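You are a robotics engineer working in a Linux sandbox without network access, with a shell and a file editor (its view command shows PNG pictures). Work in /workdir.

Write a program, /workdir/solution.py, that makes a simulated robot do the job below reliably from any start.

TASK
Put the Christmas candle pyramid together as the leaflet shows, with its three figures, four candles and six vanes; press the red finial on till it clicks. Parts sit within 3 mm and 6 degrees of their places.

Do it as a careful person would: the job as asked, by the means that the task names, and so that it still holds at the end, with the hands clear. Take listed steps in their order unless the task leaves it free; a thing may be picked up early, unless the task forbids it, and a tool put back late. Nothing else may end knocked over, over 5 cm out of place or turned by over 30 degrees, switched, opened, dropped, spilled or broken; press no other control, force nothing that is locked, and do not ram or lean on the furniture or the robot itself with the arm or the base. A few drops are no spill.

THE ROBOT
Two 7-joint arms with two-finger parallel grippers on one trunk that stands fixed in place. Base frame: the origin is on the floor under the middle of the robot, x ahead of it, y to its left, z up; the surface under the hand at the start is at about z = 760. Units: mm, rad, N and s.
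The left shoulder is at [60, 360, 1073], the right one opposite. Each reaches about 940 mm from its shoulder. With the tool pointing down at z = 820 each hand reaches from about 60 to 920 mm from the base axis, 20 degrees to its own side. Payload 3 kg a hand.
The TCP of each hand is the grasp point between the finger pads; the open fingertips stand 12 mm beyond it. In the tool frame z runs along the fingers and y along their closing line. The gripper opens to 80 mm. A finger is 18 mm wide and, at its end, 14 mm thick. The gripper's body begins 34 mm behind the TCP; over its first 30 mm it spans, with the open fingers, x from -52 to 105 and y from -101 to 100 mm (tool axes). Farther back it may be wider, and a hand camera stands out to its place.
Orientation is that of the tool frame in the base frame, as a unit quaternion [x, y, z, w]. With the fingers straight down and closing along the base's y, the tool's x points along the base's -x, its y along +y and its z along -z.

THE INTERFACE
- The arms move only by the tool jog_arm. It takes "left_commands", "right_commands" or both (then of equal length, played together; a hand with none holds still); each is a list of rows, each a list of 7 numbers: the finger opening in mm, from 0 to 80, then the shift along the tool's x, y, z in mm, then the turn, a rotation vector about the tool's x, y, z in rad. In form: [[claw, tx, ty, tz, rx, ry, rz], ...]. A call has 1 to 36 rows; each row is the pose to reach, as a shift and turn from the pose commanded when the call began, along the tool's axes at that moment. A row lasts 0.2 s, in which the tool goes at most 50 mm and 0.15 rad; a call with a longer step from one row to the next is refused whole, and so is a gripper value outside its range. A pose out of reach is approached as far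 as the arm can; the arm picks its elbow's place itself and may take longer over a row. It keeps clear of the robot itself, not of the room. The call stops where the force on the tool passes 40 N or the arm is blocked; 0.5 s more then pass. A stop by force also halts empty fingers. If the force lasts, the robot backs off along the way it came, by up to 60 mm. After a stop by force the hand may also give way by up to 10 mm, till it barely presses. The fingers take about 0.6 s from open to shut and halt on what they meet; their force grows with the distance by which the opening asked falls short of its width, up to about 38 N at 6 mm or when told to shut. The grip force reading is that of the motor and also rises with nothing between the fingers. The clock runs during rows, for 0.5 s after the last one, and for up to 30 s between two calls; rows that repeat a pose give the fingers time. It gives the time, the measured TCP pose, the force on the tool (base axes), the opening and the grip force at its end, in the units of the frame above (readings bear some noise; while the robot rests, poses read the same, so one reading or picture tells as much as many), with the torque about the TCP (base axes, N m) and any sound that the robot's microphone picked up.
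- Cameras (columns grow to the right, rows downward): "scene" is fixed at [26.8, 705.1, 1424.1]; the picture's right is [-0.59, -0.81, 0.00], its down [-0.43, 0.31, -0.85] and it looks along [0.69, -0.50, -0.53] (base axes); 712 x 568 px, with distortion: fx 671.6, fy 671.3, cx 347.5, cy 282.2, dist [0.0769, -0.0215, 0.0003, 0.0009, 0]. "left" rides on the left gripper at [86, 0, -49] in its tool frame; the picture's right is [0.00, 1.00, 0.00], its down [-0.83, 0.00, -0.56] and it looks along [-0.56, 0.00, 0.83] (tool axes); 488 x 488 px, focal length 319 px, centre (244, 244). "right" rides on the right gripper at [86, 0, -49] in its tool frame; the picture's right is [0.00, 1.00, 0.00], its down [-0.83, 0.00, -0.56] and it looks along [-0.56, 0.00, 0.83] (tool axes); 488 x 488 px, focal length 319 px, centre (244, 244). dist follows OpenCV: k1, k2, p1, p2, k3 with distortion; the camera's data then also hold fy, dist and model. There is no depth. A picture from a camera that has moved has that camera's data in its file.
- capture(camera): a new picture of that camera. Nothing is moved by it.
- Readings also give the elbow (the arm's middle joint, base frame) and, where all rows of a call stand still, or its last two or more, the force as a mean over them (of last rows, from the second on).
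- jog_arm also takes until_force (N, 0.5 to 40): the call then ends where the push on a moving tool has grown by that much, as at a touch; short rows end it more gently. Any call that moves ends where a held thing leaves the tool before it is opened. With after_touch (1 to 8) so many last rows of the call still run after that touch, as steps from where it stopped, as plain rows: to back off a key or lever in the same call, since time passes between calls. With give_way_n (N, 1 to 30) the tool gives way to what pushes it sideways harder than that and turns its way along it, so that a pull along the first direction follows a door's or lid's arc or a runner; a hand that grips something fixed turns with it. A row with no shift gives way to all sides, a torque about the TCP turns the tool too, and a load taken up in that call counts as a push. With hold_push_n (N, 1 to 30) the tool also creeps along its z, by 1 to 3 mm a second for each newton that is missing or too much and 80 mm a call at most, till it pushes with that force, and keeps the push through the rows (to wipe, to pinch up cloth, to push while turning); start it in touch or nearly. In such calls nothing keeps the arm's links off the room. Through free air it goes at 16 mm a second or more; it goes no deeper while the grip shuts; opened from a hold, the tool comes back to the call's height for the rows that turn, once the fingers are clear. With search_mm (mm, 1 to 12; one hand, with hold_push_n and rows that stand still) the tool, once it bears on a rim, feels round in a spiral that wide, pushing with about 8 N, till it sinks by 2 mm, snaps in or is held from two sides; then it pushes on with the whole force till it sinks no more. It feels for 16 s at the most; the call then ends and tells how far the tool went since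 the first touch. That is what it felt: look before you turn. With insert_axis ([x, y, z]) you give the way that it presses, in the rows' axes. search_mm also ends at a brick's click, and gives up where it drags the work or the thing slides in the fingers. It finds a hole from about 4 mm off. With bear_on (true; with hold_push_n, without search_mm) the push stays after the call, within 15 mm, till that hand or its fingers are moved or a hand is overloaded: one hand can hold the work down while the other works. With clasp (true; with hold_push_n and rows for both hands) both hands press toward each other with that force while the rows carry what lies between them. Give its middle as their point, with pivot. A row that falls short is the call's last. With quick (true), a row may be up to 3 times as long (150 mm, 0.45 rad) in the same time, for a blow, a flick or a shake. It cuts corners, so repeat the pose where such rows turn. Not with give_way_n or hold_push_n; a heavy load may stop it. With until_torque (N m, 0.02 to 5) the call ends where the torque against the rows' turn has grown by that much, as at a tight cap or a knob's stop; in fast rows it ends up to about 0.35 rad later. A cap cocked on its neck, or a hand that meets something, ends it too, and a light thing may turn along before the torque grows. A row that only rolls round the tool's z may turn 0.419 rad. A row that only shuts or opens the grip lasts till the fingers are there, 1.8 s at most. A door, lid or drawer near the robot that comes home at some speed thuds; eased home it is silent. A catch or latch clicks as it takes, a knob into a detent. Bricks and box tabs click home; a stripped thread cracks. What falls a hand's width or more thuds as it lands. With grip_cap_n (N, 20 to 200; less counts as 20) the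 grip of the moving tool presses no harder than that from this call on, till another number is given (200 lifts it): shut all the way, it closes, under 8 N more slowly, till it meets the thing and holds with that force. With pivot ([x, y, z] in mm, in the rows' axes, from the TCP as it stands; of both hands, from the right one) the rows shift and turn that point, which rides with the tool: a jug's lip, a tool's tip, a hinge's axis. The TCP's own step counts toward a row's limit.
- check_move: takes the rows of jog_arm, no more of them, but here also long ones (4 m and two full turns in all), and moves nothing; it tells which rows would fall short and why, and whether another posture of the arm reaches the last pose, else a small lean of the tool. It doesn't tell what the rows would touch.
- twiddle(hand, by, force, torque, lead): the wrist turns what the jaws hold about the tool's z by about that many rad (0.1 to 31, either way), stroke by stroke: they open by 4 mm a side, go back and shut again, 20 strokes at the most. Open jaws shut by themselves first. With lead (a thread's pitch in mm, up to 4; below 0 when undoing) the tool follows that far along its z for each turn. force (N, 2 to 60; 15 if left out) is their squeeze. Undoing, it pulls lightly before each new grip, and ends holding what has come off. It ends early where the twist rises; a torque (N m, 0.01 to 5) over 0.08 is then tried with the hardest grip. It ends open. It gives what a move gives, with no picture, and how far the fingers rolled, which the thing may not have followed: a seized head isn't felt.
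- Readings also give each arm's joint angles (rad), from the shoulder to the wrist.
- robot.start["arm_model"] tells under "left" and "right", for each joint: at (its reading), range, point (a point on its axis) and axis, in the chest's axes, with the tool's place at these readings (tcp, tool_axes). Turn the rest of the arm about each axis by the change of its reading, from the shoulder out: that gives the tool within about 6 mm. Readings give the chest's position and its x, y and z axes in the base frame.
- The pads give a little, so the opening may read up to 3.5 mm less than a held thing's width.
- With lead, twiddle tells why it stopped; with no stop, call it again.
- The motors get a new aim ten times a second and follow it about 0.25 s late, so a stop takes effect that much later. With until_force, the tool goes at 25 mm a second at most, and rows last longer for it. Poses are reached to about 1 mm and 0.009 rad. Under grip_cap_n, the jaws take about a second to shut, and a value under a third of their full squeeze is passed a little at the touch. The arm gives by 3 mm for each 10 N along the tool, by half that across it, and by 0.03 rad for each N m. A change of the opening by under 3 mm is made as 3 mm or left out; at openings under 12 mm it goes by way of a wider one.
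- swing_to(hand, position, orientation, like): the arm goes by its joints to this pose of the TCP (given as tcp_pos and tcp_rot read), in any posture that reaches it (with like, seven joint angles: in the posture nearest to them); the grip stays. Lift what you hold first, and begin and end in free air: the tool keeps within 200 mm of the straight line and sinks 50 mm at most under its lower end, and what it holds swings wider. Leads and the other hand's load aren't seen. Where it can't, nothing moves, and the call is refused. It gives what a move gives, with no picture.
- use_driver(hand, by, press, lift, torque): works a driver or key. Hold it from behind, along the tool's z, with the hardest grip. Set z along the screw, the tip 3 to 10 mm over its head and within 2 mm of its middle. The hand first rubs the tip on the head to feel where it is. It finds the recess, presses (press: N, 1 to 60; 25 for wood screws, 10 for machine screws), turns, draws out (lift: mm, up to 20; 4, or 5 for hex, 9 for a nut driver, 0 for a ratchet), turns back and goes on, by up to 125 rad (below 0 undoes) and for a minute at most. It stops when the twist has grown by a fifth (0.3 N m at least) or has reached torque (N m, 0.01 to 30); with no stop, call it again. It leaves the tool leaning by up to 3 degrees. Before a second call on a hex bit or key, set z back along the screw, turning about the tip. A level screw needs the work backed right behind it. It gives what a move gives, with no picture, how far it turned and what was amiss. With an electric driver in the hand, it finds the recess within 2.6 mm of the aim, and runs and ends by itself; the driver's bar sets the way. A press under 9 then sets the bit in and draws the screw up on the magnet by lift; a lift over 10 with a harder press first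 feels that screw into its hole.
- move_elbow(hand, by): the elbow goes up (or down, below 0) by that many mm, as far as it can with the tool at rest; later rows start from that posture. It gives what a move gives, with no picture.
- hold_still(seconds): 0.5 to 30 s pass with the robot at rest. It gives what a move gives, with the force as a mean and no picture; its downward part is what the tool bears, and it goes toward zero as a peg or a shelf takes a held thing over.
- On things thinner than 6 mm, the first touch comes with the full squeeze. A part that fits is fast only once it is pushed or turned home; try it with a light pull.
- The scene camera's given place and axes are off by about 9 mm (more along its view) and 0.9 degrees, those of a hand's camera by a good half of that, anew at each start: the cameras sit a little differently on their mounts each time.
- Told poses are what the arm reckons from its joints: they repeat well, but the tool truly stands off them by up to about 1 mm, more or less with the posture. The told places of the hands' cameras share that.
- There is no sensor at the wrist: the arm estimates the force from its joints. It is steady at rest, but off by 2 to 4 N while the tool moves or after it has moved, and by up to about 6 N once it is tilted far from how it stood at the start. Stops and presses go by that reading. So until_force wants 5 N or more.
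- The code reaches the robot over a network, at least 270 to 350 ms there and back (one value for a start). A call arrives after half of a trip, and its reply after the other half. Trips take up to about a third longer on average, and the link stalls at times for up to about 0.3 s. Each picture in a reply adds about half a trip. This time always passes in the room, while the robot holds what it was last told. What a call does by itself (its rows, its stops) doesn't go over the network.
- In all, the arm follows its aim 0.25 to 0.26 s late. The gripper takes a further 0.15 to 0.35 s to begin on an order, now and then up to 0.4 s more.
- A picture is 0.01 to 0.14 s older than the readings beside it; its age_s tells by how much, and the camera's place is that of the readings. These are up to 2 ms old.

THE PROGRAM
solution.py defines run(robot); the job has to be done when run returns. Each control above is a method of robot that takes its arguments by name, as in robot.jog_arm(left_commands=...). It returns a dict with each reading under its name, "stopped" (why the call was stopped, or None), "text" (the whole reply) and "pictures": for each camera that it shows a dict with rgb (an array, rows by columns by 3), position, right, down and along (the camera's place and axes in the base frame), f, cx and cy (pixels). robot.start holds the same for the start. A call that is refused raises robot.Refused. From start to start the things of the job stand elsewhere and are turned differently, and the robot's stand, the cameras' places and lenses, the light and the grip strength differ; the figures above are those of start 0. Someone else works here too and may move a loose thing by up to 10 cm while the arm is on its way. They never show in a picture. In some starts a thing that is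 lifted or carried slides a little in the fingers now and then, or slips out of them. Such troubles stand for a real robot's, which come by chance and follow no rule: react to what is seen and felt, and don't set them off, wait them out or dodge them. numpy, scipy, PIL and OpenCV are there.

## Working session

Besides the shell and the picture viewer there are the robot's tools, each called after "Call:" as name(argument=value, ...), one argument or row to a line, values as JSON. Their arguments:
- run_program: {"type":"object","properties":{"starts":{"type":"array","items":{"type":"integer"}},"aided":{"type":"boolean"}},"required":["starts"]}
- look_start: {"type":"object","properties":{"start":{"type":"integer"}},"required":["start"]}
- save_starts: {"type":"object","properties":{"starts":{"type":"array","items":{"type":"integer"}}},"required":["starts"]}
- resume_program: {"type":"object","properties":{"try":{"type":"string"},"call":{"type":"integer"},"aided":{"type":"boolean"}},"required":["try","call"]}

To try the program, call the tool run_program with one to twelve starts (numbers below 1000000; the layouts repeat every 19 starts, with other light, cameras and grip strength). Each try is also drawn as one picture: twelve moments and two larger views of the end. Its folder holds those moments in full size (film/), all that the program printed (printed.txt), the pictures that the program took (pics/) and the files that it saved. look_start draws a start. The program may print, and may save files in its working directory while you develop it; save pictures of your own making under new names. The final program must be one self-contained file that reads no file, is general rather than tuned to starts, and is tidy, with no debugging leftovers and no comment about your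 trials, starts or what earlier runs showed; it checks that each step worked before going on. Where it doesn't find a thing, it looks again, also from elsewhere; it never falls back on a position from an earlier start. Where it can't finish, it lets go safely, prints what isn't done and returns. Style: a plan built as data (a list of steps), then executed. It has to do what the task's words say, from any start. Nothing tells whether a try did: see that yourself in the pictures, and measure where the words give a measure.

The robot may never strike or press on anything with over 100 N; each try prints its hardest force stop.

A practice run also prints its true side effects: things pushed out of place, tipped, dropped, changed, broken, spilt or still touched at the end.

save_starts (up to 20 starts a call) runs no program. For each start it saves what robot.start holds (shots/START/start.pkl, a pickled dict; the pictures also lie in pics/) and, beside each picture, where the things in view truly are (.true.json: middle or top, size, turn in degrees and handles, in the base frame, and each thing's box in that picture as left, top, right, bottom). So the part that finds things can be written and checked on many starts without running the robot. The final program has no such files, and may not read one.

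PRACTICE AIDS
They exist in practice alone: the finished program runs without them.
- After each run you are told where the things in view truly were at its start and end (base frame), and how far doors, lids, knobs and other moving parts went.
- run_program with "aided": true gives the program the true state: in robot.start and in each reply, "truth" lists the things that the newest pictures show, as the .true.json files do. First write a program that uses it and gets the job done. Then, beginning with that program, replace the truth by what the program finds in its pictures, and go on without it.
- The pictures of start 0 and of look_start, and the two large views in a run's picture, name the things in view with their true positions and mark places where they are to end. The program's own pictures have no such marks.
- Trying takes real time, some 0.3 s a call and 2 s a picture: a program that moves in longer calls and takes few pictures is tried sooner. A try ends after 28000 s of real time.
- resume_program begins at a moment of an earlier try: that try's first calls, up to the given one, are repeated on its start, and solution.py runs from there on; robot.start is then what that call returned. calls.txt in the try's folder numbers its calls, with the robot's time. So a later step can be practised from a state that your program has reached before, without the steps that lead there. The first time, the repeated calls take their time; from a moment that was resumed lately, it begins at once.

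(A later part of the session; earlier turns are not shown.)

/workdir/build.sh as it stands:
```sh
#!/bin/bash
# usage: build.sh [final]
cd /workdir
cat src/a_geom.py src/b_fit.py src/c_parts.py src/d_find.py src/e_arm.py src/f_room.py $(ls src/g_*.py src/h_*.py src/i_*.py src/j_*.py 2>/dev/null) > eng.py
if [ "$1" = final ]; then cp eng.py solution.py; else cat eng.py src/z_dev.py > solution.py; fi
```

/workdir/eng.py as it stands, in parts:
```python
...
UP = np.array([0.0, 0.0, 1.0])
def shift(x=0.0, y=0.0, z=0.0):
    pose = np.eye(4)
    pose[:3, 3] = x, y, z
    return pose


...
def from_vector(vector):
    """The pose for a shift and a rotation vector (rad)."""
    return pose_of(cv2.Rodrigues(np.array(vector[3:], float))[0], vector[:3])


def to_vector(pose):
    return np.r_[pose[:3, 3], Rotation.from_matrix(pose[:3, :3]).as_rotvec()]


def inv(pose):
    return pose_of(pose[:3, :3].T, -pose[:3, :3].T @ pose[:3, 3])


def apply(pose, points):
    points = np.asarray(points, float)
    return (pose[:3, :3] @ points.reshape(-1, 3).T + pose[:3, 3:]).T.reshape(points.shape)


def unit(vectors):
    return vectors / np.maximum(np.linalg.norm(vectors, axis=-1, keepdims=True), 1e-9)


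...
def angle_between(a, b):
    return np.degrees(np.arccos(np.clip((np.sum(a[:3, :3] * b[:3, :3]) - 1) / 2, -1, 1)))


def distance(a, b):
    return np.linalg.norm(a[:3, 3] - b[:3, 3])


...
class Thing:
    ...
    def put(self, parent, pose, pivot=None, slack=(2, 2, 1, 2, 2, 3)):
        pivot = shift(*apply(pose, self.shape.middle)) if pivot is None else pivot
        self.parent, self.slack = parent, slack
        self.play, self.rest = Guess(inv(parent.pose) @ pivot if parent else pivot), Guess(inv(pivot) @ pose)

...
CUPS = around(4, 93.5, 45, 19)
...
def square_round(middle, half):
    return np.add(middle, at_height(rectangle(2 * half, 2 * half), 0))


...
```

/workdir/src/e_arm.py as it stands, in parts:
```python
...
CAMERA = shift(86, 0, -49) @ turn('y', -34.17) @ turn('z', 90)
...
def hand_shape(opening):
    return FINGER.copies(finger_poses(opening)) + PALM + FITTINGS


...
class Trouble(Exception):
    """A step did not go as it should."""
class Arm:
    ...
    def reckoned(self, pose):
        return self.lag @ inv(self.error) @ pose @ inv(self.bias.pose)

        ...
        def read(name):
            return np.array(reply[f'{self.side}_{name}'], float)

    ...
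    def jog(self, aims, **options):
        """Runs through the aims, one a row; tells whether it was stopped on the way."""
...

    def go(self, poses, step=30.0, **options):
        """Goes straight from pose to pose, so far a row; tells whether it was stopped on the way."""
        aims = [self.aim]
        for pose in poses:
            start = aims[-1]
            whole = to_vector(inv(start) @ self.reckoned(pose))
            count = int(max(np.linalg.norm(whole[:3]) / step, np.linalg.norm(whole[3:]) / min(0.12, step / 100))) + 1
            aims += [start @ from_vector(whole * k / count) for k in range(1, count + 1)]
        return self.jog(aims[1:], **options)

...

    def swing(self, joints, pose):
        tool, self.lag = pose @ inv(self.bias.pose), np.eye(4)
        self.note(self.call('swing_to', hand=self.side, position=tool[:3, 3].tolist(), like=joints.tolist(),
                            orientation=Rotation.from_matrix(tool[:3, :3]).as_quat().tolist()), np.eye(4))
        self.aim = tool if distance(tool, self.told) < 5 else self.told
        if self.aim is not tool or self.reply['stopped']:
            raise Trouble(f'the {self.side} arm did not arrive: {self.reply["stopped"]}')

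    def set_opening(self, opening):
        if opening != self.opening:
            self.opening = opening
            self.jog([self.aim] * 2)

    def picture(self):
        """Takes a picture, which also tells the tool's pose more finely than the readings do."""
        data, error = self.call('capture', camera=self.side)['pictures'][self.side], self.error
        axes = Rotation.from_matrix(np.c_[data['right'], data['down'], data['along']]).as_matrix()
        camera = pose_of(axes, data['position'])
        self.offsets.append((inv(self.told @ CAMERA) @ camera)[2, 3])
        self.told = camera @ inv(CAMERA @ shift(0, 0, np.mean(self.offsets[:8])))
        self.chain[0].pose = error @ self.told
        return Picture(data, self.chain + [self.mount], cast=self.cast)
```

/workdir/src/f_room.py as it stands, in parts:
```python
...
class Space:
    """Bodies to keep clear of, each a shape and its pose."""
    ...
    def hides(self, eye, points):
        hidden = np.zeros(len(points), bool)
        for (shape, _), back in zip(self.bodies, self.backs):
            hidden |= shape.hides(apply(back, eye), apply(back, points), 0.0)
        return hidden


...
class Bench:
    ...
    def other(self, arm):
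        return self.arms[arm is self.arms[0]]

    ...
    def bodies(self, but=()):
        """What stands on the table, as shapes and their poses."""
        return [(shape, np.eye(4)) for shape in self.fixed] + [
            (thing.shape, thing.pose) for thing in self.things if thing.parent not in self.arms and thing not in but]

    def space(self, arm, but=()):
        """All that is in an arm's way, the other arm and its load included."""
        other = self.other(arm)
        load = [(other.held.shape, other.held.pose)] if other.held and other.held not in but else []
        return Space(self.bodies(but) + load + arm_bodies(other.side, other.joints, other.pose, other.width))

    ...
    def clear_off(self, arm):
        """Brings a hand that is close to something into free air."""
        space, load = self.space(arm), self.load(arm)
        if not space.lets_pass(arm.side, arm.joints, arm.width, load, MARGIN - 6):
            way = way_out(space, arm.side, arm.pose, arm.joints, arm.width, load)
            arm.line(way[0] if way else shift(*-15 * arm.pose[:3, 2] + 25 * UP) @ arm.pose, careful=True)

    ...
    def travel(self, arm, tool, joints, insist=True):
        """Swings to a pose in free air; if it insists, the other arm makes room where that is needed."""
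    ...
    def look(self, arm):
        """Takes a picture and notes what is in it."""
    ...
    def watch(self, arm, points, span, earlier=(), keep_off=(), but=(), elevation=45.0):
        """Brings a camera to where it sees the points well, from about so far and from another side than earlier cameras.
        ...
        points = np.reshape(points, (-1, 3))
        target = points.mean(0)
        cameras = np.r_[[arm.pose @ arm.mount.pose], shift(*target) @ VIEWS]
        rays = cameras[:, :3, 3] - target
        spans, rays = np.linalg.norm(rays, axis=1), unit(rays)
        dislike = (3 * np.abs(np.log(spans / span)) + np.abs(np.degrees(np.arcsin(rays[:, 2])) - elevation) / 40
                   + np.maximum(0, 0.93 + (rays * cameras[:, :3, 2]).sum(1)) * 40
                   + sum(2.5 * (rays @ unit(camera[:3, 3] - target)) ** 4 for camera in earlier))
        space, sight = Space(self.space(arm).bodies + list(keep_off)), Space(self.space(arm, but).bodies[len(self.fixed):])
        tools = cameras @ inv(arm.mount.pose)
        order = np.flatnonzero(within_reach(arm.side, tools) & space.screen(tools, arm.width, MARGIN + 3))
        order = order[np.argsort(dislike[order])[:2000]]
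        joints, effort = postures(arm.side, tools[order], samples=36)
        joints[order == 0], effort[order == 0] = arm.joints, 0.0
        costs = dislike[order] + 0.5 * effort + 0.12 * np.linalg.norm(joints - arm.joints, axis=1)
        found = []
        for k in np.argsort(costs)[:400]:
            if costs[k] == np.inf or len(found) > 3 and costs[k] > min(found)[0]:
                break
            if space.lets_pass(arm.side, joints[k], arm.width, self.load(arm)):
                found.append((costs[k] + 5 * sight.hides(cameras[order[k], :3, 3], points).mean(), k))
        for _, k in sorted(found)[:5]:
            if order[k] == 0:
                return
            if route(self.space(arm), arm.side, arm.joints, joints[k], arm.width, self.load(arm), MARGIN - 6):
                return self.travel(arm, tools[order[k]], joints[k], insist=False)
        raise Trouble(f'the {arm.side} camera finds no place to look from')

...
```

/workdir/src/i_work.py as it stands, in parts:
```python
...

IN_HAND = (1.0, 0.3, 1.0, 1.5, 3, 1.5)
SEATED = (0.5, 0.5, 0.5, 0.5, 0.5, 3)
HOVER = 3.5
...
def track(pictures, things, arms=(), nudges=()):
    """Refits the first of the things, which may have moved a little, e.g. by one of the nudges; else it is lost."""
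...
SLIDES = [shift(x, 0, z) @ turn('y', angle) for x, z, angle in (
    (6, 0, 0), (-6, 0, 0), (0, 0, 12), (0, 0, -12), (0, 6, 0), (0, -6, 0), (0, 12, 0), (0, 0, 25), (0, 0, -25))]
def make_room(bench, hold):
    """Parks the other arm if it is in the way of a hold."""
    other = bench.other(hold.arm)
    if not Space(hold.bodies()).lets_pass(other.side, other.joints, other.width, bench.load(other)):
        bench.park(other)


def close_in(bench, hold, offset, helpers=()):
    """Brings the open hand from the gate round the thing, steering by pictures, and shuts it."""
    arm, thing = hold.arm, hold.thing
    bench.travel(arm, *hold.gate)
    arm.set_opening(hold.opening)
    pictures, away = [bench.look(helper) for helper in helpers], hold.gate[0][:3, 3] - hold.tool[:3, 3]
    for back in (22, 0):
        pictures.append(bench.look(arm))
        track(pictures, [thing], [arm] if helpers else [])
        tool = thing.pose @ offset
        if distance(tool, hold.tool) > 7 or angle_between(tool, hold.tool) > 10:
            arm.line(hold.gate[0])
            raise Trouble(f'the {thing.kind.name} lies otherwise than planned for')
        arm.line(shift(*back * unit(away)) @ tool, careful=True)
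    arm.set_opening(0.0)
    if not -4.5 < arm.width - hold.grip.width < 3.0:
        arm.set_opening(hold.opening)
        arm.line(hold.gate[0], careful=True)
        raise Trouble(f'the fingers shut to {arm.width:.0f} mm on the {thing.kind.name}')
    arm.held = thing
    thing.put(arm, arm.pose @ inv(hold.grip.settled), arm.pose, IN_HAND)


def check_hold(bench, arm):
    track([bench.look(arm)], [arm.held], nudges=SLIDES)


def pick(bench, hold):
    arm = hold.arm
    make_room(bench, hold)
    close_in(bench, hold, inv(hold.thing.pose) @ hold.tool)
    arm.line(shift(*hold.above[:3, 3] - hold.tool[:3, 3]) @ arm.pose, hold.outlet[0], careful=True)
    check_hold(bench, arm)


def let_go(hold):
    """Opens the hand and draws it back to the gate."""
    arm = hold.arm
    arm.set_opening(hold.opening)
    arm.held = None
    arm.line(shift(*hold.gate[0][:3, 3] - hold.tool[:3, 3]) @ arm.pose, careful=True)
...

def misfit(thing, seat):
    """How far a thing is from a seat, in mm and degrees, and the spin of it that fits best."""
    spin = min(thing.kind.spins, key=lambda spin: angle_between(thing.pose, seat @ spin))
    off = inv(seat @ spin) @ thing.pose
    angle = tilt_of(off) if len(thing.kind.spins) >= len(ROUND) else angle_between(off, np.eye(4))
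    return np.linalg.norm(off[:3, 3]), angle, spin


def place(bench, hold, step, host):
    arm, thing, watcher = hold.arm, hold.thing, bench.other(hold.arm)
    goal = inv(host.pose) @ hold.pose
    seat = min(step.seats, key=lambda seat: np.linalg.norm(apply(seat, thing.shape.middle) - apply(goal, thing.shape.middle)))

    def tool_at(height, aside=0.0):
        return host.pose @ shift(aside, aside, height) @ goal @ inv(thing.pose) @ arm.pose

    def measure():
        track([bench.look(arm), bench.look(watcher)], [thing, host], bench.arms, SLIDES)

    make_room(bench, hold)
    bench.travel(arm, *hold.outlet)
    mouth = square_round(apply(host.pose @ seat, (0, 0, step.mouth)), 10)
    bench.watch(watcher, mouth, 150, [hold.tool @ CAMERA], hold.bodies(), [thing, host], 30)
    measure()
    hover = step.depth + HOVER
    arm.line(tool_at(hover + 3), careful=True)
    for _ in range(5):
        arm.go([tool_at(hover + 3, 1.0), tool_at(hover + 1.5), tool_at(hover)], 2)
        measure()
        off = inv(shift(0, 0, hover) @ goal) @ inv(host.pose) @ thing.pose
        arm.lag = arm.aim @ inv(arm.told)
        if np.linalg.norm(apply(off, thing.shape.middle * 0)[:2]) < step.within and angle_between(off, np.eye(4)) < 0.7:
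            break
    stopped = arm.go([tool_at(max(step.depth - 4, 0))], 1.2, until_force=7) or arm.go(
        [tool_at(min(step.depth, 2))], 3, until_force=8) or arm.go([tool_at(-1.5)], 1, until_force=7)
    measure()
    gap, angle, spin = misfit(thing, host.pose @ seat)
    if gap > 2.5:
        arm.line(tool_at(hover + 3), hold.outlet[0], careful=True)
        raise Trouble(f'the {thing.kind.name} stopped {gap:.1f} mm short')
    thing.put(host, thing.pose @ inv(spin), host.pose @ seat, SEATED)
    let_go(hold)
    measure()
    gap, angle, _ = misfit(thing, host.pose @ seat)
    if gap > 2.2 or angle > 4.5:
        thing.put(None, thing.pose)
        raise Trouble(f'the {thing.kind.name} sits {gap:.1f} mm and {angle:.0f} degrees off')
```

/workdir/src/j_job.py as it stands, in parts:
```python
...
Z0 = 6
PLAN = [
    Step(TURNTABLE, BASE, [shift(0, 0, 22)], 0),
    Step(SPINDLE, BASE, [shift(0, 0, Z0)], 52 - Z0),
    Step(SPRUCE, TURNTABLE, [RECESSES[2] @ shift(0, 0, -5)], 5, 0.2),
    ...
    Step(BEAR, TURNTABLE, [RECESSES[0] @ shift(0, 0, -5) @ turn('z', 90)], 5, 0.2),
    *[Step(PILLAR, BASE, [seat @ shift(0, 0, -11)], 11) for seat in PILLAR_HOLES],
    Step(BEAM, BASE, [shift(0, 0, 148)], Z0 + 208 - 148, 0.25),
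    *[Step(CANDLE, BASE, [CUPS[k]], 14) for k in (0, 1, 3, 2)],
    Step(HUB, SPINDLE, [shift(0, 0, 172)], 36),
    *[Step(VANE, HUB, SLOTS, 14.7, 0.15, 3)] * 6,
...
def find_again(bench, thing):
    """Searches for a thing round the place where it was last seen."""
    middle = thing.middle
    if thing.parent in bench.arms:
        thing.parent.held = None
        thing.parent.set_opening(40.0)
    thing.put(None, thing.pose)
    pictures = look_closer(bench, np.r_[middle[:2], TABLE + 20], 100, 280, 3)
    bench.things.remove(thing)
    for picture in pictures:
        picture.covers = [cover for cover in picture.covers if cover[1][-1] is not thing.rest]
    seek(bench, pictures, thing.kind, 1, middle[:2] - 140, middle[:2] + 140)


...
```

```bash
cd /workdir/runs/016_start23 && cat log.txt | cut -c1-200; tail -3 calls.txt | cut -c1-150; python -c "
import cv2,numpy as np
a,b=cv2.imread('step00.png'),cv2.imread('step01.png'); cv2.imwrite('/workdir/tmp/a.png',cv2.resize(np.vstack([a[:1170],b[:1170]]),None,fx=.8,fy=.8,interpolation=cv2.INTER_AREA))"
```

```text
  84   186s choose turntable cost 1.3 [707.66 242.64 771.79] yaw 30.4 tilt 0.2 l[w23 o39 at [ 0  0 25] lean 10 az 136]  -> l[w23 o39 at [ 0  0 25] lean 10 az 135]
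  85   190s     l swing_to   tcp [700.7 248.7 852.2] F [1.1 1.1 1.1] w 79.9 
  86   192s     l jog_arm 2  tcp [700.6 248.6 852.4] F [1.  0.9 1.2] w 38.5 
  87   192s   track turntable  [0.89] n2 [707.23 241.78 769.89] yaw 30.3 tilt 0.1
  88   196s     l jog_arm 8 {'until_force': 14} tcp [704.1 244.7 818.1] F [-0.3 -0.6  0.8] w 38.5 
  89   196s   track turntable  [0.89] n2 [707.27 241.84 769.87] yaw 30.3 tilt 0.1
  90   198s     l jog_arm 5 {'until_force': 14} tcp [707.2 241.3 796. ] F [-0.3  0.2  0.5] w 38.5 
  91   200s     l jog_arm 2  tcp [707.4 241.4 796.1] F [ 0.  -0.4  0.6] w 21.0 
  92   202s     l jog_arm 7 {'until_force': 14} tcp [707.4 242.9 824.1] F [-1.3 -0.7 -1.3] w 21.0 
  93   202s   track turntable  [0.84] n2 in hand [ 0.45  0.09  0.34  0.05 -0.11  0.11]
  93   202s choose turntable cost 0.7 [707.77 242.82 797.69] yaw -89.6 tilt 0.3 inhand  -> l[w22 o38 at [ 0  0 26] lean 10 az 135]
  94   205s     l swing_to   tcp [749.7 118.8 902.7] F [ 0.   1.5 -1.1] w 21.0 
  95   207s     l swing_to   tcp [770.2  20.3 847.3] F [-0.4 -0.5  1.3] w 21.0 
  96   210s     r swing_to   tcp [769.8 -94.6 880.5] F [ 0.8 -1.3  0.3] w 79.9 
  98   210s   track turntable  [0.76 0.55] n2 in hand [ 0.44  0.1   0.38  0.03 -0.09  0.2 ] on host [-0.07 -0.45 61.15 -0.08  0.13 -0.02]
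  99   214s     l jog_arm 7 {'until_force': 14} tcp [770.9  20.  815.5] F [ 0.1 -0.2 -1.6] w 21.0 
 100   216s     l jog_arm 4  tcp [770.9  19.7 812.4] F [ 0.3 -0.5 -0.7] w 21.0 
 102   216s   track turntable  [0.77 0.52] n2 in hand [ 0.45  0.12  0.39  0.01 -0.16  0.1 ] on host [ 0.47  0.25 26.1  -0.03  0.13  0.03]
 103   219s     l jog_arm 5  tcp [770.6  20.5 811.6] F [-0.6 -0.8 -1.7] w 21.0 
 105   219s   track turntable  [0.77 0.52] n2 in hand [ 0.46  0.12  0.39  0.02 -0.16  0.11] on host [-0.17  0.14 25.4   0.23 -0.29 -0.04]
 106   222s     l jog_arm 3 {'until_force': 7} tcp [770.8  20.3 808.4] F [-0.8 -1.4  1. ] w 21.0 
 107   223s     l jog_arm 1 {'until_force': 8} tcp [770.8  20.2 808.4] F [-0.7 -1.8  1.2] w 21.0 
 108   224s     l jog_arm 2 {'until_force': 7} tcp [770.8  20.2 808.4] F [-1.4 -1.6  2.9] w 21.0 
 110   224s   track turntable  [0.79 0.53] n2 in hand [ 0.45  0.13  0.39  0.03 -0.21  0.09] on host [ 0.02  0.1  22.1   0.03  0.07 -0.04]
 111   227s     l jog_arm 2  tcp [770.7  20.4 807.8] F [-1.7 -0.7  5.1] w 37.9 
 112   230s     l jog_arm 11 {'until_force': 14} tcp [763.8  27.4 860.5] F [ 0.  -0.2 -2.2] w 37.9 
 114   230s   track turntable  [0.87 0.59] n2 [770.02  19.5  782.07] yaw -90.0 tilt 0.0 on host [ 0.03 -0.05 22.06  0.04 -0.01 -0.01]
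 114   230s CHECKPOINT 1 call 114 real 82
 114   230s choose spindle cost 1.4 [854.3  405.69 770.38] yaw 19.4 tilt 0.2 l[w8 o24 at [ -1   0 186] lean 10 az 179]  -> l[w8 o24 at [ -1   0 186] lean 10 az 150]
 115   233s     l swing_to   tcp [831.9 218.6 999.1] F [-1.4 -0.5 -2. ] w 37.9 
 116   235s     l swing_to   tcp [ 844.4  406.8 1018.2] F [ 0.3 -2.  -0.3] w 37.9 
 117   236s     l jog_arm 2  tcp [ 844.2  406.2 1017.6] F [ 1.1 -0.5 -1.1] w 23.9 
 118   236s   track spindle  [0.76] n2 [852.52 405.4  769.46] yaw 13.8 tilt 0.5
 119   239s     l jog_arm 8 {'until_force': 14} tcp [850.3 405.4 978.2] F [-0.6 -0.1  0.4] w 23.9 
 120   239s   track spindle  [0.76] n2 [855.83 405.31 769.15] yaw 14.1 tilt 0.4
 121   242s     l jog_arm 5 {'until_force': 14} tcp [855.4 405.5 956.7] F [ 0.6 -0.2  1. ] w 23.9 
 122   244s     l jog_arm 2  tcp [855.3 405.2 956.6] F [ 1.8 -1.   1.3] w 7.4 
 123   251s     l jog_arm 33 {'until_force': 14} tcp [ 855.2  405.8 1118.1] F [-0.5  0.9 -1.3] w 7.4 
 124   251s   track spindle  [0.75] n2 in hand [ 0.03  0.07 -0.06 -0.1   0.65 -0.01]
 124   251s choose spindle cost 0.6 [853.15 406.39 931.34] yaw -0.9 tilt 0.7 inhand  -> l[w8 o24 at [ -1   0 186] lean 11 az 149]
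 125   254s     l swing_to   tcp [ 787.2  404.9 1226.8] F [-2.6 -0.5 -0.4] w 7.4 
 126   256s     l swing_to   tcp [ 771.2   19.  1024.4] F [ 0.1 -1.2 -1.1] w 7.4 
 127   258s     r swing_to   tcp [761.8 -49.6 864.1] F [ 1.3 -0.7  0.4] w 79.9 
 129   258s   track spindle  [0.71 0.63] n2 in hand [ 0.01  0.05 -0.04 -0.07  0.63 -0.05] on host [ 1.47  0.48 78.68 -0.08 -0.01 59.98]
 130   262s     l jog_arm 5 {'until_force': 14} tcp [ 771.1   20.3 1005. ] F [-1.7 -1.2 -2.2] w 7.4 
 131   264s     l jog_arm 4  tcp [ 771.2   20.6 1002.6] F [-0.5 -0.6 -0.9] w 7.4 
 133   264s   track spindle  [0.72 0.62] n2 in hand [ 0.24  0.09 -0.09 -0.02  0.49 -0.02] on host [ 0.17  0.74 55.76 -0.   -0.15 59.92]
 134   267s     l jog_arm 5  tcp [ 770.3   19.6 1002.7] F [-0.4 -0.6 -0.1] w 7.4 
 136   267s   track spindle  [0.74 0.63] n2 in hand [ 2.06  0.12 -0.28 -0.35  0.11 -1.86] on host [ 0.6  -0.35 55.66  0.12 -0.47 61.75]
 137   270s     l jog_arm 5  tcp [ 771.3   19.2 1002.2] F [ 0.   0.1 -0.6] w 7.4 
 139   270s   track spindle  [0.74 0.64] n2 in hand [ 2.07  0.03 -0.28 -0.4   0.08 -2.1 ] on host [-1.18 -0.15 55.46  0.15  0.31 60.63]
 140   273s     l jog_arm 5  tcp [ 771.6   19.2 1002.8] F [-0.4 -0.9 -1. ] w 7.4 
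 142   273s   track spindle  [0.75 0.64] n2 in hand [ 2.16  0.02 -0.32 -0.47  0.07 -2.37] on host [ 0.22 -0.33 55.67 -0.18  0.01 59.81]
 143   276s     l jog_arm 5  tcp [ 771.6   18.9 1002.5] F [ 0.  -2.3 -1. ] w 7.4 
 145   276s   track spindle  [0.75 0.64] n2 in hand [ 2.19  0.01 -0.34 -0.51  0.06 -2.66] on host [ 0.38 -0.24 55.78 -0.15 -0.03 60.61]
 146   280s     l jog_arm 7 {'until_force': 7} tcp [771.7  19.1 994.3] F [-0.4 -1.1  0.1] w 7.4 
 147   284s     l jog_arm 14 {'until_force': 8} tcp [771.6  19.  954.2] F [ 0.  -1.2  1.7] w 7.4 
 148   285s     l jog_arm 4 {'until_force': 7} tcp [771.7  19.1 952.8] F [-0.4 -1.3  4.2] w 7.4 
 150   285s   track spindle  [0.76 0.63] n2 in hand [ 2.18  0.02 -0.35 -0.62 -0.01 -3.06] on host [ 0.41  0.03  5.96 -0.11 -0.05 60.51]
 151   288s     l jog_arm 2  tcp [771.7  18.9 950.7] F [-0.6  0.2  0.7] w 24.4 
 152   292s     l jog_arm 15 {'until_force': 14} tcp [ 759.6   25.8 1021.3] F [-0.5 -2.1 -0.8] w 24.4 
 154   292s   track spindle  [0.76 0.65] n2 [770.14  19.28 766.02] yaw -88.1 tilt 0.2 on host [ 0.31  0.07  6.01  0.07 -0.2   1.93]
 154   292s CHECKPOINT 2 call 154 real 179
152 291.8 s jog_arm
153 292.2 s capture
154 292.8 s capture
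```

View /workdir/tmp/a.png

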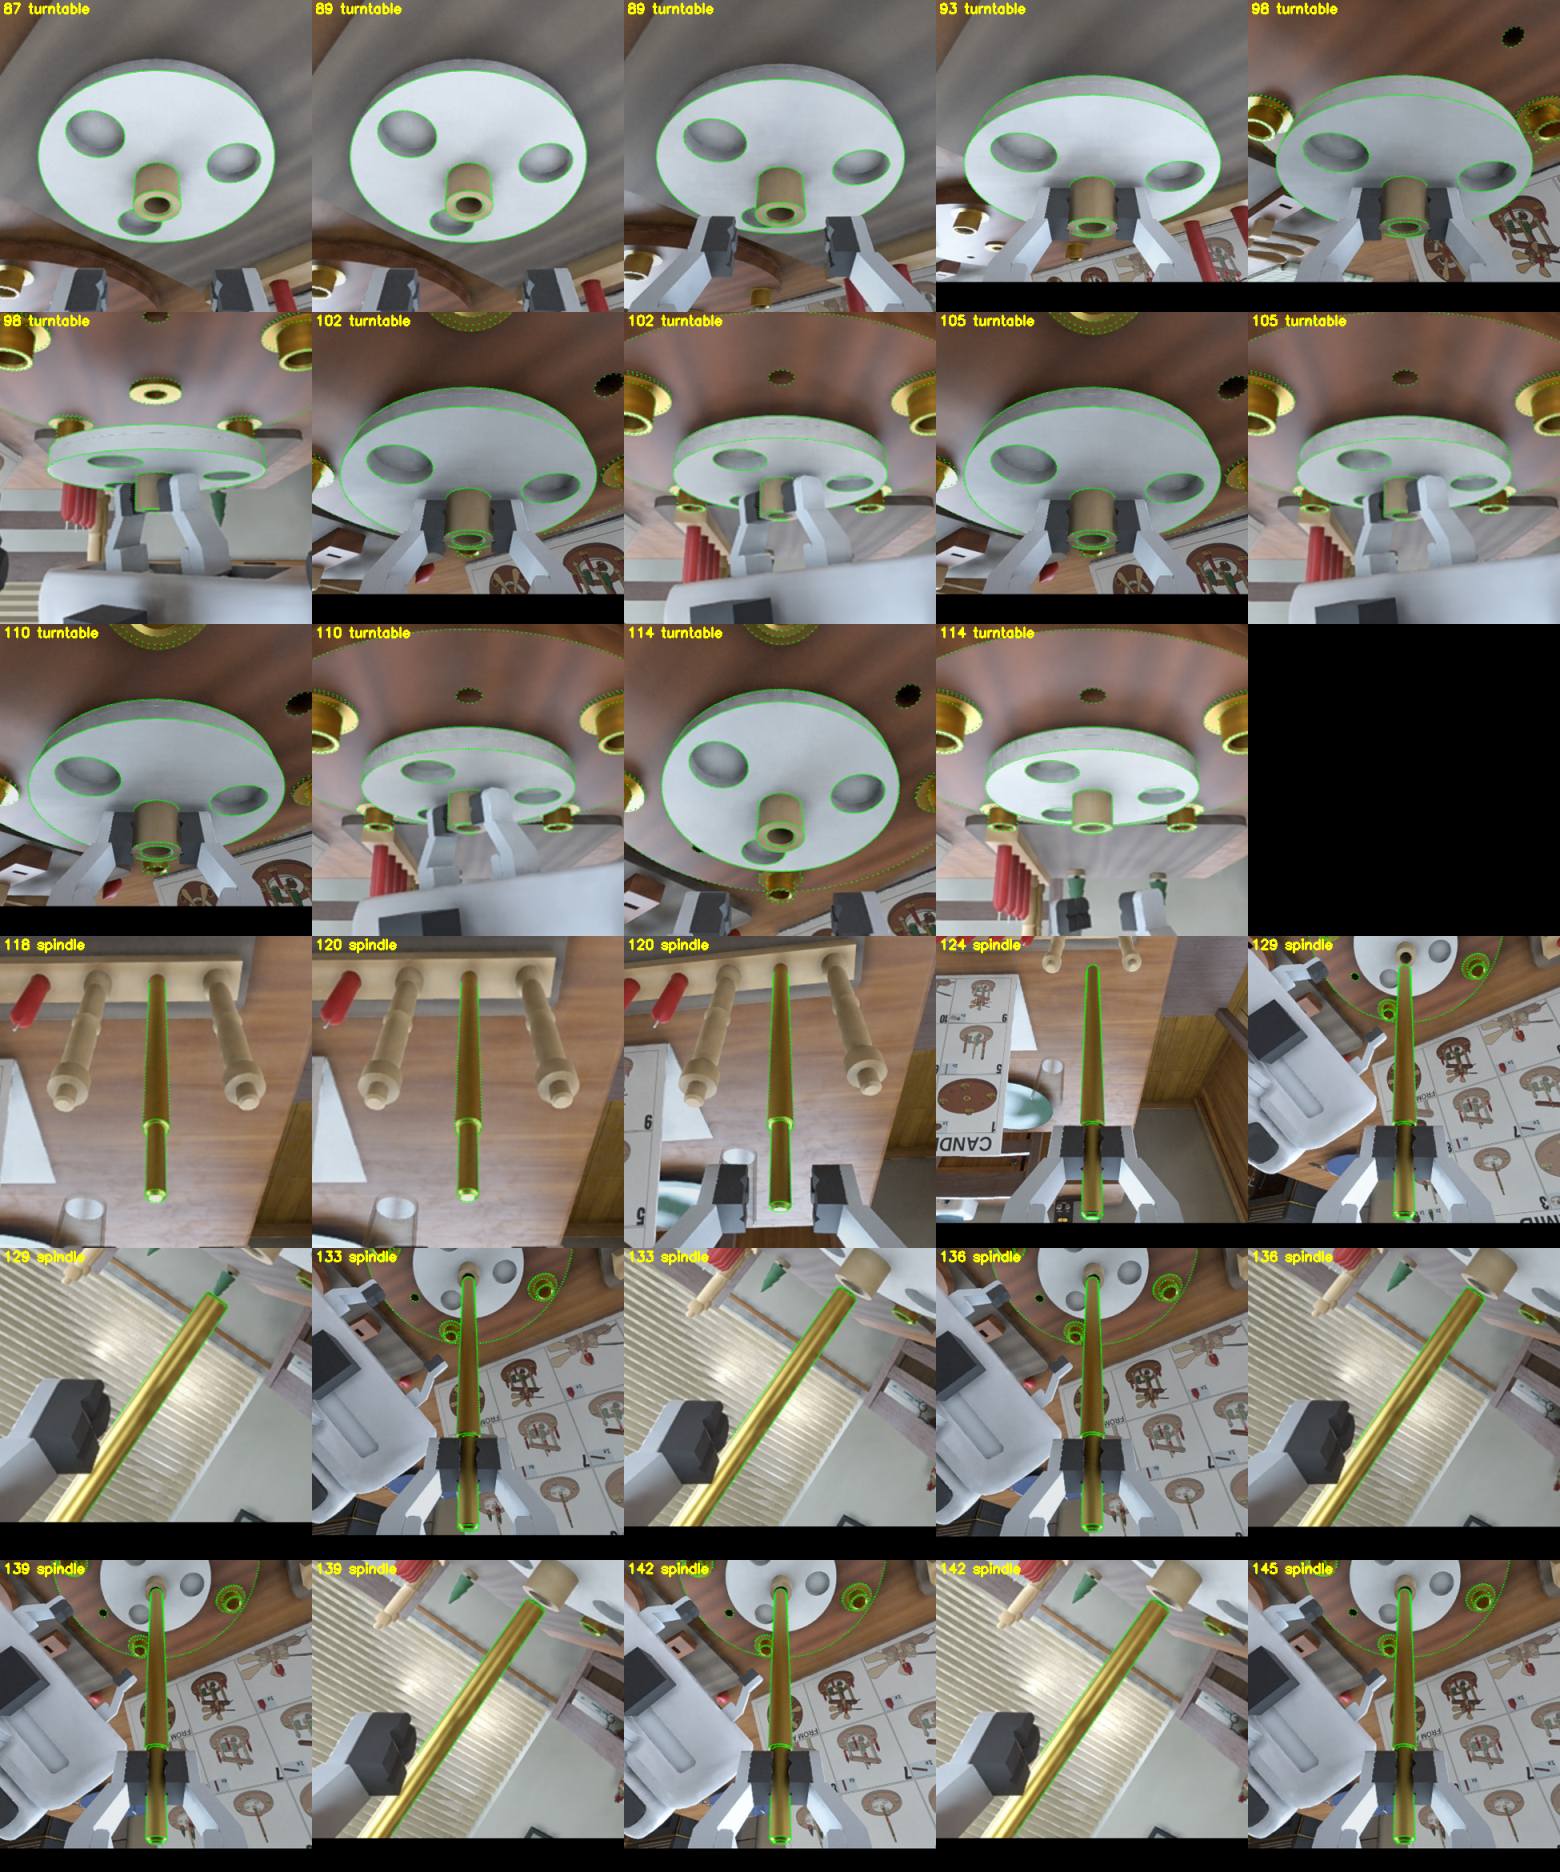

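```bash
cd /workdir && python - <<'E'
p='src/e_arm.py'; s=open(p).read()
old=s[s.index("    def go(self"):s.index("    def swing(self")]
new='''    def go(self, *legs, opening=None, **options):
        """Sets the opening, then goes straight along legs, each a pose and the mm a row; tells whether it was stopped."""
        aims = [self.aim] * (1 if opening in (None, self.opening) else 2)
        self.opening = self.opening if opening is None else opening
        for pose, step in legs:
            start = aims[-1]
            whole = to_vector(inv(start) @ self.reckoned(pose))
            count = int(max(np.linalg.norm(whole[:3]) / step, np.linalg.norm(whole[3:]) / min(0.12, step / 100))) + 1
            aims += [start @ from_vector(whole * k / count) for k in range(1, count + 1)]
        return self.jog(aims[1:], **options)

    def line(self, *legs, **options):
        """Goes along a way on which it should meet nothing."""
        if self.go(*legs, **options):
            raise Trouble(f'the {self.side} hand was stopped: {self.reply["stopped"]}')

'''
s=s.replace(old,new)
old=s[s.index("    def set_opening"):s.index("    def picture")]
s=s.replace(old,"")
open(p,'w').write(s)

p='src/f_room.py'; s=open(p).read()
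s=s.replace("arm.line(way[0] if way else shift(*-15 * arm.pose[:3, 2] + 25 * UP) @ arm.pose, careful=True)","arm.line((way[0] if way else shift(*-15 * arm.pose[:3, 2] + 25 * UP) @ arm.pose, 5), until_force=14)")
s=s.replace('''                found.append((costs[k] + 5 * sight.hides(cameras[order[k], :3, 3], points).mean(), k))
''','''                camera, tool = cameras[order[k]], tools[order[k]]
                seen = apply(inv(camera), points)
                hidden = (sight.hides(camera[:3, 3], points) | (np.abs(seen[:, :2]).max(1) > 0.72 * seen[:, 2])
                          | hand_shape(round(arm.width)).hides(CAMERA[:3, 3], apply(inv(tool), points), 2))
                found.append((costs[k] + 5 * hidden.mean(), k))
''')
s=s.replace("Space(self.space(arm, but).bodies[len(self.fixed):])","Space(\n            self.space(arm, but).bodies[len(self.fixed):] + list(keep_off[:1]))")
open(p,'w').write(s)

p='src/i_work.py'; s=open(p).read()
old=s[s.index("def close_in"):s.index("def misfit")]
new='''def close_in(bench, hold, offset, helpers=()):
    """Brings the open hand from the gate round the thing, steering by pictures, and shuts it."""
    arm, thing = hold.arm, hold.thing
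    if arm.opening > hold.opening + 8:
        bench.clear_off(arm)
        arm.go(opening=hold.opening)
    bench.travel(arm, *hold.gate)
    pictures, away = [bench.look(helper) for helper in helpers], unit(hold.gate[0][:3, 3] - hold.tool[:3, 3])
    for back in (22, 0):
        pictures.append(bench.look(arm))
        track(pictures, [thing], [arm] if helpers else [])
        tool = thing.pose @ offset
        if distance(tool, hold.tool) > 7 or angle_between(tool, hold.tool) > 10:
            arm.line((hold.gate[0], 10))
            raise Trouble(f'the {thing.kind.name} lies otherwise than planned for')
        arm.line((shift(*back * away) @ tool, 9 if back else 5), opening=hold.opening, **{} if back else {'until_force': 12})
    arm.go(opening=0.0)
    if not -4.5 < arm.width - hold.grip.width < 3.0:
        width = arm.width
        let_go(hold)
        raise Trouble(f'the fingers shut to {width:.0f} mm on the {thing.kind.name}')
    arm.held = thing
    thing.put(arm, arm.pose @ inv(hold.grip.settled), arm.pose, IN_HAND)


def check_hold(bench, arm):
    track([bench.look(arm)], [arm.held], nudges=SLIDES)


def pick(bench, hold):
    arm = hold.arm
    make_room(bench, hold)
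    close_in(bench, hold, inv(hold.thing.pose) @ hold.tool)
    arm.line((shift(*hold.above[:3, 3] - hold.tool[:3, 3]) @ arm.pose, 4), (hold.outlet[0], 12))
    check_hold(bench, arm)


def let_go(hold):
    """Opens the hand and draws it back to the gate."""
    arm, away = hold.arm, hold.gate[0][:3, 3] - hold.tool[:3, 3]
    arm.held = None
    arm.line((shift(*12 * unit(away)) @ arm.pose, 5), (shift(*away) @ arm.pose, 12), opening=hold.opening)


def hand_over(bench, give, take):
    offset = inv(give.pose) @ take.tool
    make_room(bench, give)
    bench.travel(give.arm, give.tool, give.joints)
    close_in(bench, take, offset, [give.arm])
    let_go(give)
    check_hold(bench, take.arm)


'''
s=s.replace(old,new)
old=s[s.index("def place("):]
new='''def place(bench, hold, step, host):
    arm, thing, watcher = hold.arm, hold.thing, bench.other(hold.arm)
    goal, hover = inv(host.pose) @ hold.pose, step.depth + HOVER
    seat = min(step.seats, key=lambda seat: np.linalg.norm(apply(seat, thing.shape.middle) - apply(goal, thing.shape.middle)))
    mouth = apply(host.pose @ seat, (0, 0, step.mouth))
    beside = [other for other in bench.things if other is not host and other.parent and other.parent not in bench.arms
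              and other.shape.gap(apply(inv(other.pose), [mouth]))[0] < 15]

    def tool_at(height, aside=0.0):
        return host.pose @ shift(aside, aside, height) @ goal @ inv(thing.pose) @ arm.pose

    def measure():
        track([bench.look(arm), bench.look(watcher)], [thing, host] + beside, bench.arms, SLIDES)

    make_room(bench, hold)
    bench.travel(arm, *hold.outlet)
    skin = apply(shift(0, 0, hover) @ hold.pose, thing.shape.skin(12))
    points = np.vstack([square_round(mouth, 8), square_round(mouth, 4), skin[np.linspace(0, len(skin) - 1, 8).astype(int)]])
    bench.watch(watcher, points, 150, [hold.tool @ CAMERA], hold.bodies(), [thing, host], 30)
    measure()
    for _ in range(5):
        arm.line((tool_at(hover + 4, 1.0), 9), (tool_at(hover + 1.5), 2), (tool_at(hover), 2))
        measure()
        off = inv(shift(0, 0, hover) @ goal) @ inv(host.pose) @ thing.pose
        arm.lag = arm.aim @ inv(arm.told)
        entry = apply(inv(goal) @ seat, (0, 0, step.mouth - hover))
        if np.linalg.norm(apply(off, entry) - entry) < step.within + 0.3 and np.linalg.norm(
                (apply(off, entry) - entry)[:2]) < step.within and misfit(thing, host.pose @ seat)[1] < 0.8:
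            break
    arm.go((tool_at(max(step.depth - 3, 0)), 1.5), (tool_at(min(step.depth, 3) / 2), 4), (tool_at(-1.5), 1.2), until_force=7)
    measure()
    gap, angle, spin = misfit(thing, host.pose @ seat)
    if gap > 2.5:
        arm.line((tool_at(hover + 3), 4), (hold.outlet[0], 12))
        raise Trouble(f'the {thing.kind.name} stopped {gap:.1f} mm short')
    thing.put(host, thing.pose @ inv(spin), host.pose @ seat, SEATED)
    let_go(hold)
    measure()
    gap, angle, _ = misfit(thing, host.pose @ seat)
    if gap > 2.2 or angle > 4.5:
        thing.put(None, thing.pose)
        raise Trouble(f'the {thing.kind.name} sits {gap:.1f} mm and {angle:.0f} degrees off')
'''
s=s.replace(old,new).replace("IN_HAND = (1.0, 0.3, 1.0, 1.5, 3, 1.5)","IN_HAND = (1.5, 0.3, 1.5, 1.5, 3, 1.5)")
open(p,'w').write(s)
p='src/j_job.py'; s=open(p).read()
s=s.replace("thing.parent.set_opening(40.0)","thing.parent.go(opening=40.0)")
s=s.replace("[shift(0, 0, 22)], 0)","[shift(0, 0, 22)], 0, 0.5)").replace("52 - Z0)","52 - Z0, 0.9)").replace("-11)], 11)","-11)], 11, 0.6)").replace("[CUPS[k]], 14)","[CUPS[k]], 14, 0.6)")
s=s.replace("Z0 + 208 - 148, 0.25)","Z0 + 208 - 148, 0.25)").replace("[shift(0, 0, 172)], 36)","[shift(0, 0, 172)], 36, 0.45)")
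open(p,'w').write(s)
E
./build.sh; python -c "import solution"; echo '{"from":"016_start23/ck02.pkl","until":5,"keep":1}' > dev.json
```

```text
(no output)
```

Call:
resume_program(
  try="016_start23",
  call=154,
)

```text
start 23: the program ran to its end; ended at 414 s after 67 calls; force stops 0; side effects: none; picture: runs/017_start23/film.png
truly, at the start (base frame, mm): pyramid base middle [770.0, 20.0, 776.0], turned -90.0 degrees; pyramid turntable middle [707.0, 242.0, 785.0], turned -90.0 degrees; pyramid spindle middle [854.0, 405.0, 874.0], turned -90.0 degrees; little spruce middle [666.0, 431.0, 803.0], turned -90.0 degrees; little spruce middle [792.0, 399.0, 803.0], turned -28.0 degrees; turned pillar middle [854.0, 449.0, 849.0], turned -90.0 degrees; turned pillar middle [854.0, 361.0, 849.0], turned -90.0 degrees; cross beam middle [638.0, -333.0, 776.0], turned -92.0 degrees; pyramid candle middle [854.0, 317.0, 807.0], turned -90.0 degrees; pyramid candle middle [854.0, 273.0, 807.0], turned -90.0 degrees; pyramid candle middle [855.0, 229.0, 807.0], turned -90.0 degrees; pyramid candle middle [855.0, 185.0, 807.0], turned -90.0 degrees; rotor hub middle [673.0, -169.0, 783.0], turned -92.0 degrees; rotor vane middle [598.0, -8.0, 772.0], turned 111.0 degrees; rotor vane middle [806.0, -207.0, 789.0], turned -2.0 degrees; rotor vane middle [804.0, -258.0, 789.0], turned -2.0 degrees
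truly, at the end (base frame, mm): pyramid base middle [770.0, 20.0, 776.0], turned -90.0 degrees; pyramid turntable middle [770.0, 20.0, 797.0], turned -90.0 degrees; pyramid spindle middle [770.0, 20.0, 870.0], turned -116.0 degrees; little bear middle [587.0, 154.0, 776.0], turned 107.0 degrees; little spruce middle [790.0, 54.0, 819.0], turned -76.0 degrees; little spruce middle [792.0, 399.0, 803.0], turned -28.0 degrees; turned pillar middle [854.0, 449.0, 849.0], turned -90.0 degrees; turned pillar middle [854.0, 361.0, 849.0], turned -90.0 degrees; pyramid candle middle [854.0, 317.0, 807.0], turned -90.0 degrees; pyramid candle middle [854.0, 273.0, 807.0], turned -90.0 degrees; pyramid candle middle [855.0, 229.0, 807.0], turned -90.0 degrees; pyramid candle middle [855.0, 185.0, 807.0], turned -90.0 degrees; rotor hub middle [673.0, -169.0, 783.0], turned -92.0 degrees; rotor vane middle [598.0, -8.0, 772.0], turned 111.0 degrees; rotor vane middle [806.0, -207.0, 789.0], turned -2.0 degrees; candle board middle [756.0, 317.0, 772.0], turned -90.0 degrees
spruce: the spruce is not where it was
spruce: the spruce is not where it was
spruce: the spruce is not where it was
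spruce: the spruce is not where it was
spruce: the spruce is not where it was
FAILED at step 3 Lost('the spruce is not where it was')
calls 221 sim 413.8 real 116 cpu 16
```

```bash
cd /workdir/runs/017_start23 && grep -v swing_to log.txt | cut -c1-190 | head -48; python -c "
import cv2,numpy as np
a,b=cv2.imread('step02.png'),cv2.imread('last.png'); cv2.imwrite('/workdir/tmp/a.png',cv2.resize(np.vstack([a[:1170],b[:390]]),None,fx=.8,fy=.8,interpolation=cv2.INTER_AREA))"
```

```text
 154   293s choose spruce cost 1.8 [666.99 431.72 772.29] yaw -3.9 tilt 0.7 l[w23 o39 at [-1  0 34] lean 21 az 95]  -> l[w23 o39 at [-1  0 34] lean 20 az 110]
 157   299s   track spruce  [0.68] n2 [667.07 430.25 770.87] yaw -5.0 tilt 0.1
 158   302s     l jog_arm 7  tcp [665.6 437.7 826. ] F [-0.4 -1.8  0.4] w 39.3 
 159   302s   track spruce  [0.71] n2 [666.86 430.48 770.93] yaw -4.8 tilt 0.1
 160   304s     l jog_arm 5 {'until_force': 12} tcp [666.9 430.6 805.9] F [-0.1  0.3 -0.3] w 39.3 
 161   306s     l jog_arm 1  tcp [666.8 430.8 805.9] F [ 0.   0.1 -0.4] w 23.2 
 162   308s     l jog_arm 4  tcp [667.2 432.8 835.6] F [-0.5 -0.8 -2.3] w 23.2 
 163   308s   track spruce  [0.75] n2 in hand [ 1.17  0.04 -0.24 -0.16 -0.26 -0.16]
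 163   308s choose spruce cost 0.9 [667.35 432.14 801.93] yaw -83.8 tilt 0.9 inhand  -> l[w24 o40 at [ 0  0 34] lean 20 az 110]
 168   314s   track spruce  [0.78 0.9 ] n2 in hand [ 1.25  0.05 -0.28 -0.16 -0.35 -0.32] on host [-59.4   11.26 167.29  -0.07  -0.03  20.08]
 169   320s     l jog_arm 20  tcp [790.5  53.5 831.9] F [-0.5 -0.9 -0.5] w 23.2 
 171   320s   track spruce  [0.81 0.82] n2 in hand [ 1.32  0.05 -0.33 -0.18 -0.3  -0.56] on host [-34.23  19.74  14.96  -0.11   0.18  20.32]
 172   323s     l jog_arm 4  tcp [791.1  53.1 831. ] F [-1.1 -0.3  0.2] w 23.2 
 174   323s   track spruce  [0.79 0.82] n2 in hand [ 1.31  0.04 -0.33 -0.29 -0.29 -0.77] on host [-34.24  20.27  14.09  -0.07   0.23  20.06]
 175   326s     l jog_arm 4  tcp [790.3  54.1 831.9] F [-1.3 -2.  -1.4] w 23.2 
 177   326s   track spruce  [0.81 0.82] n2 in hand [ 1.24  0.02 -0.25 -0.49 -0.41 -1.29] on host [-34.57  20.    14.91   0.11  -0.36  20.63]
 178   330s     l jog_arm 9 {'until_force': 7} tcp [790.8  54.  821.8] F [-0.9  0.5  0.2] w 23.2 
 180   330s   track spruce  [0.8  0.82] n2 in hand [ 1.24  0.   -0.2  -0.6  -0.19 -1.68] on host [-34.67  20.08   5.3    1.19   1.25  20.54]
 181   335s     l jog_arm 14  tcp [776.7  93.  935.4] F [-1.   0.2 -0.2] w 40.2 
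 183   335s   track spruce  [0.75 0.87] n2 [790.34  54.34 786.8 ] yaw 62.0 tilt 0.5 on host [-35.02  20.21   5.07   0.75   0.02 151.95]
 183   335s CHECKPOINT 3 call 183 real 47
 183   335s choose spruce cost 4.3 [792.64 399.71 772.93] yaw -4.6 tilt 0.2 l[w17 o33 at [ 2  0 49] lean 40 az 216]  -> l[w17 o33 at [ 2  0 49] lean 40 az 220]
 185   340s   track spruce LOST [0.39] n2 [792.64 399.71 772.93] yaw -4.6 tilt 0.2
 191   351s seek spruce [('0.88', [793, 400, 804], 0)]
 191   351s choose spruce cost 4.3 [793.14 400.15 771.16] yaw 5.3 tilt 0.2 l[w17 o33 at [ 2  0 49] lean 40 az 215]  -> l[w17 o33 at [ 2  0 49] lean 40 az 220]
 194   358s   track spruce LOST [0.38] n2 [793.14 400.15 771.16] yaw 5.3 tilt 0.2
 200   369s seek spruce [('0.91', [793, 400, 804], 0)]
 200   369s choose spruce cost 4.3 [793.04 400.02 771.42] yaw 3.5 tilt 0.1 l[w17 o33 at [ 2  0 49] lean 40 az 213]  -> l[w17 o33 at [ 2  0 49] lean 40 az 220]
 203   376s   track spruce LOST [0.37] n2 [793.04 400.02 771.42] yaw 3.5 tilt 0.1
 209   387s seek spruce [('0.87', [793, 400, 804], 0)]
 209   387s choose spruce cost 4.3 [793.03 400.06 771.36] yaw 3.8 tilt 0.3 l[w17 o33 at [ 2  0 49] lean 40 az 214]  -> l[w17 o33 at [ 2  0 49] lean 40 az 220]
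 212   394s   track spruce LOST [0.37] n2 [793.03 400.06 771.36] yaw 3.8 tilt 0.3
 218   406s seek spruce [('0.87', [793, 400, 804], 0)]
 218   406s choose spruce cost 4.3 [793.   400.05 771.49] yaw 3.0 tilt 0.4 l[w17 o33 at [ 2  0 49] lean 40 az 213]  -> l[w17 o33 at [ 2  0 49] lean 40 az 220]
 221   414s   track spruce LOST [0.37] n2 [793.   400.05 771.49] yaw 3.0 tilt 0.4
```

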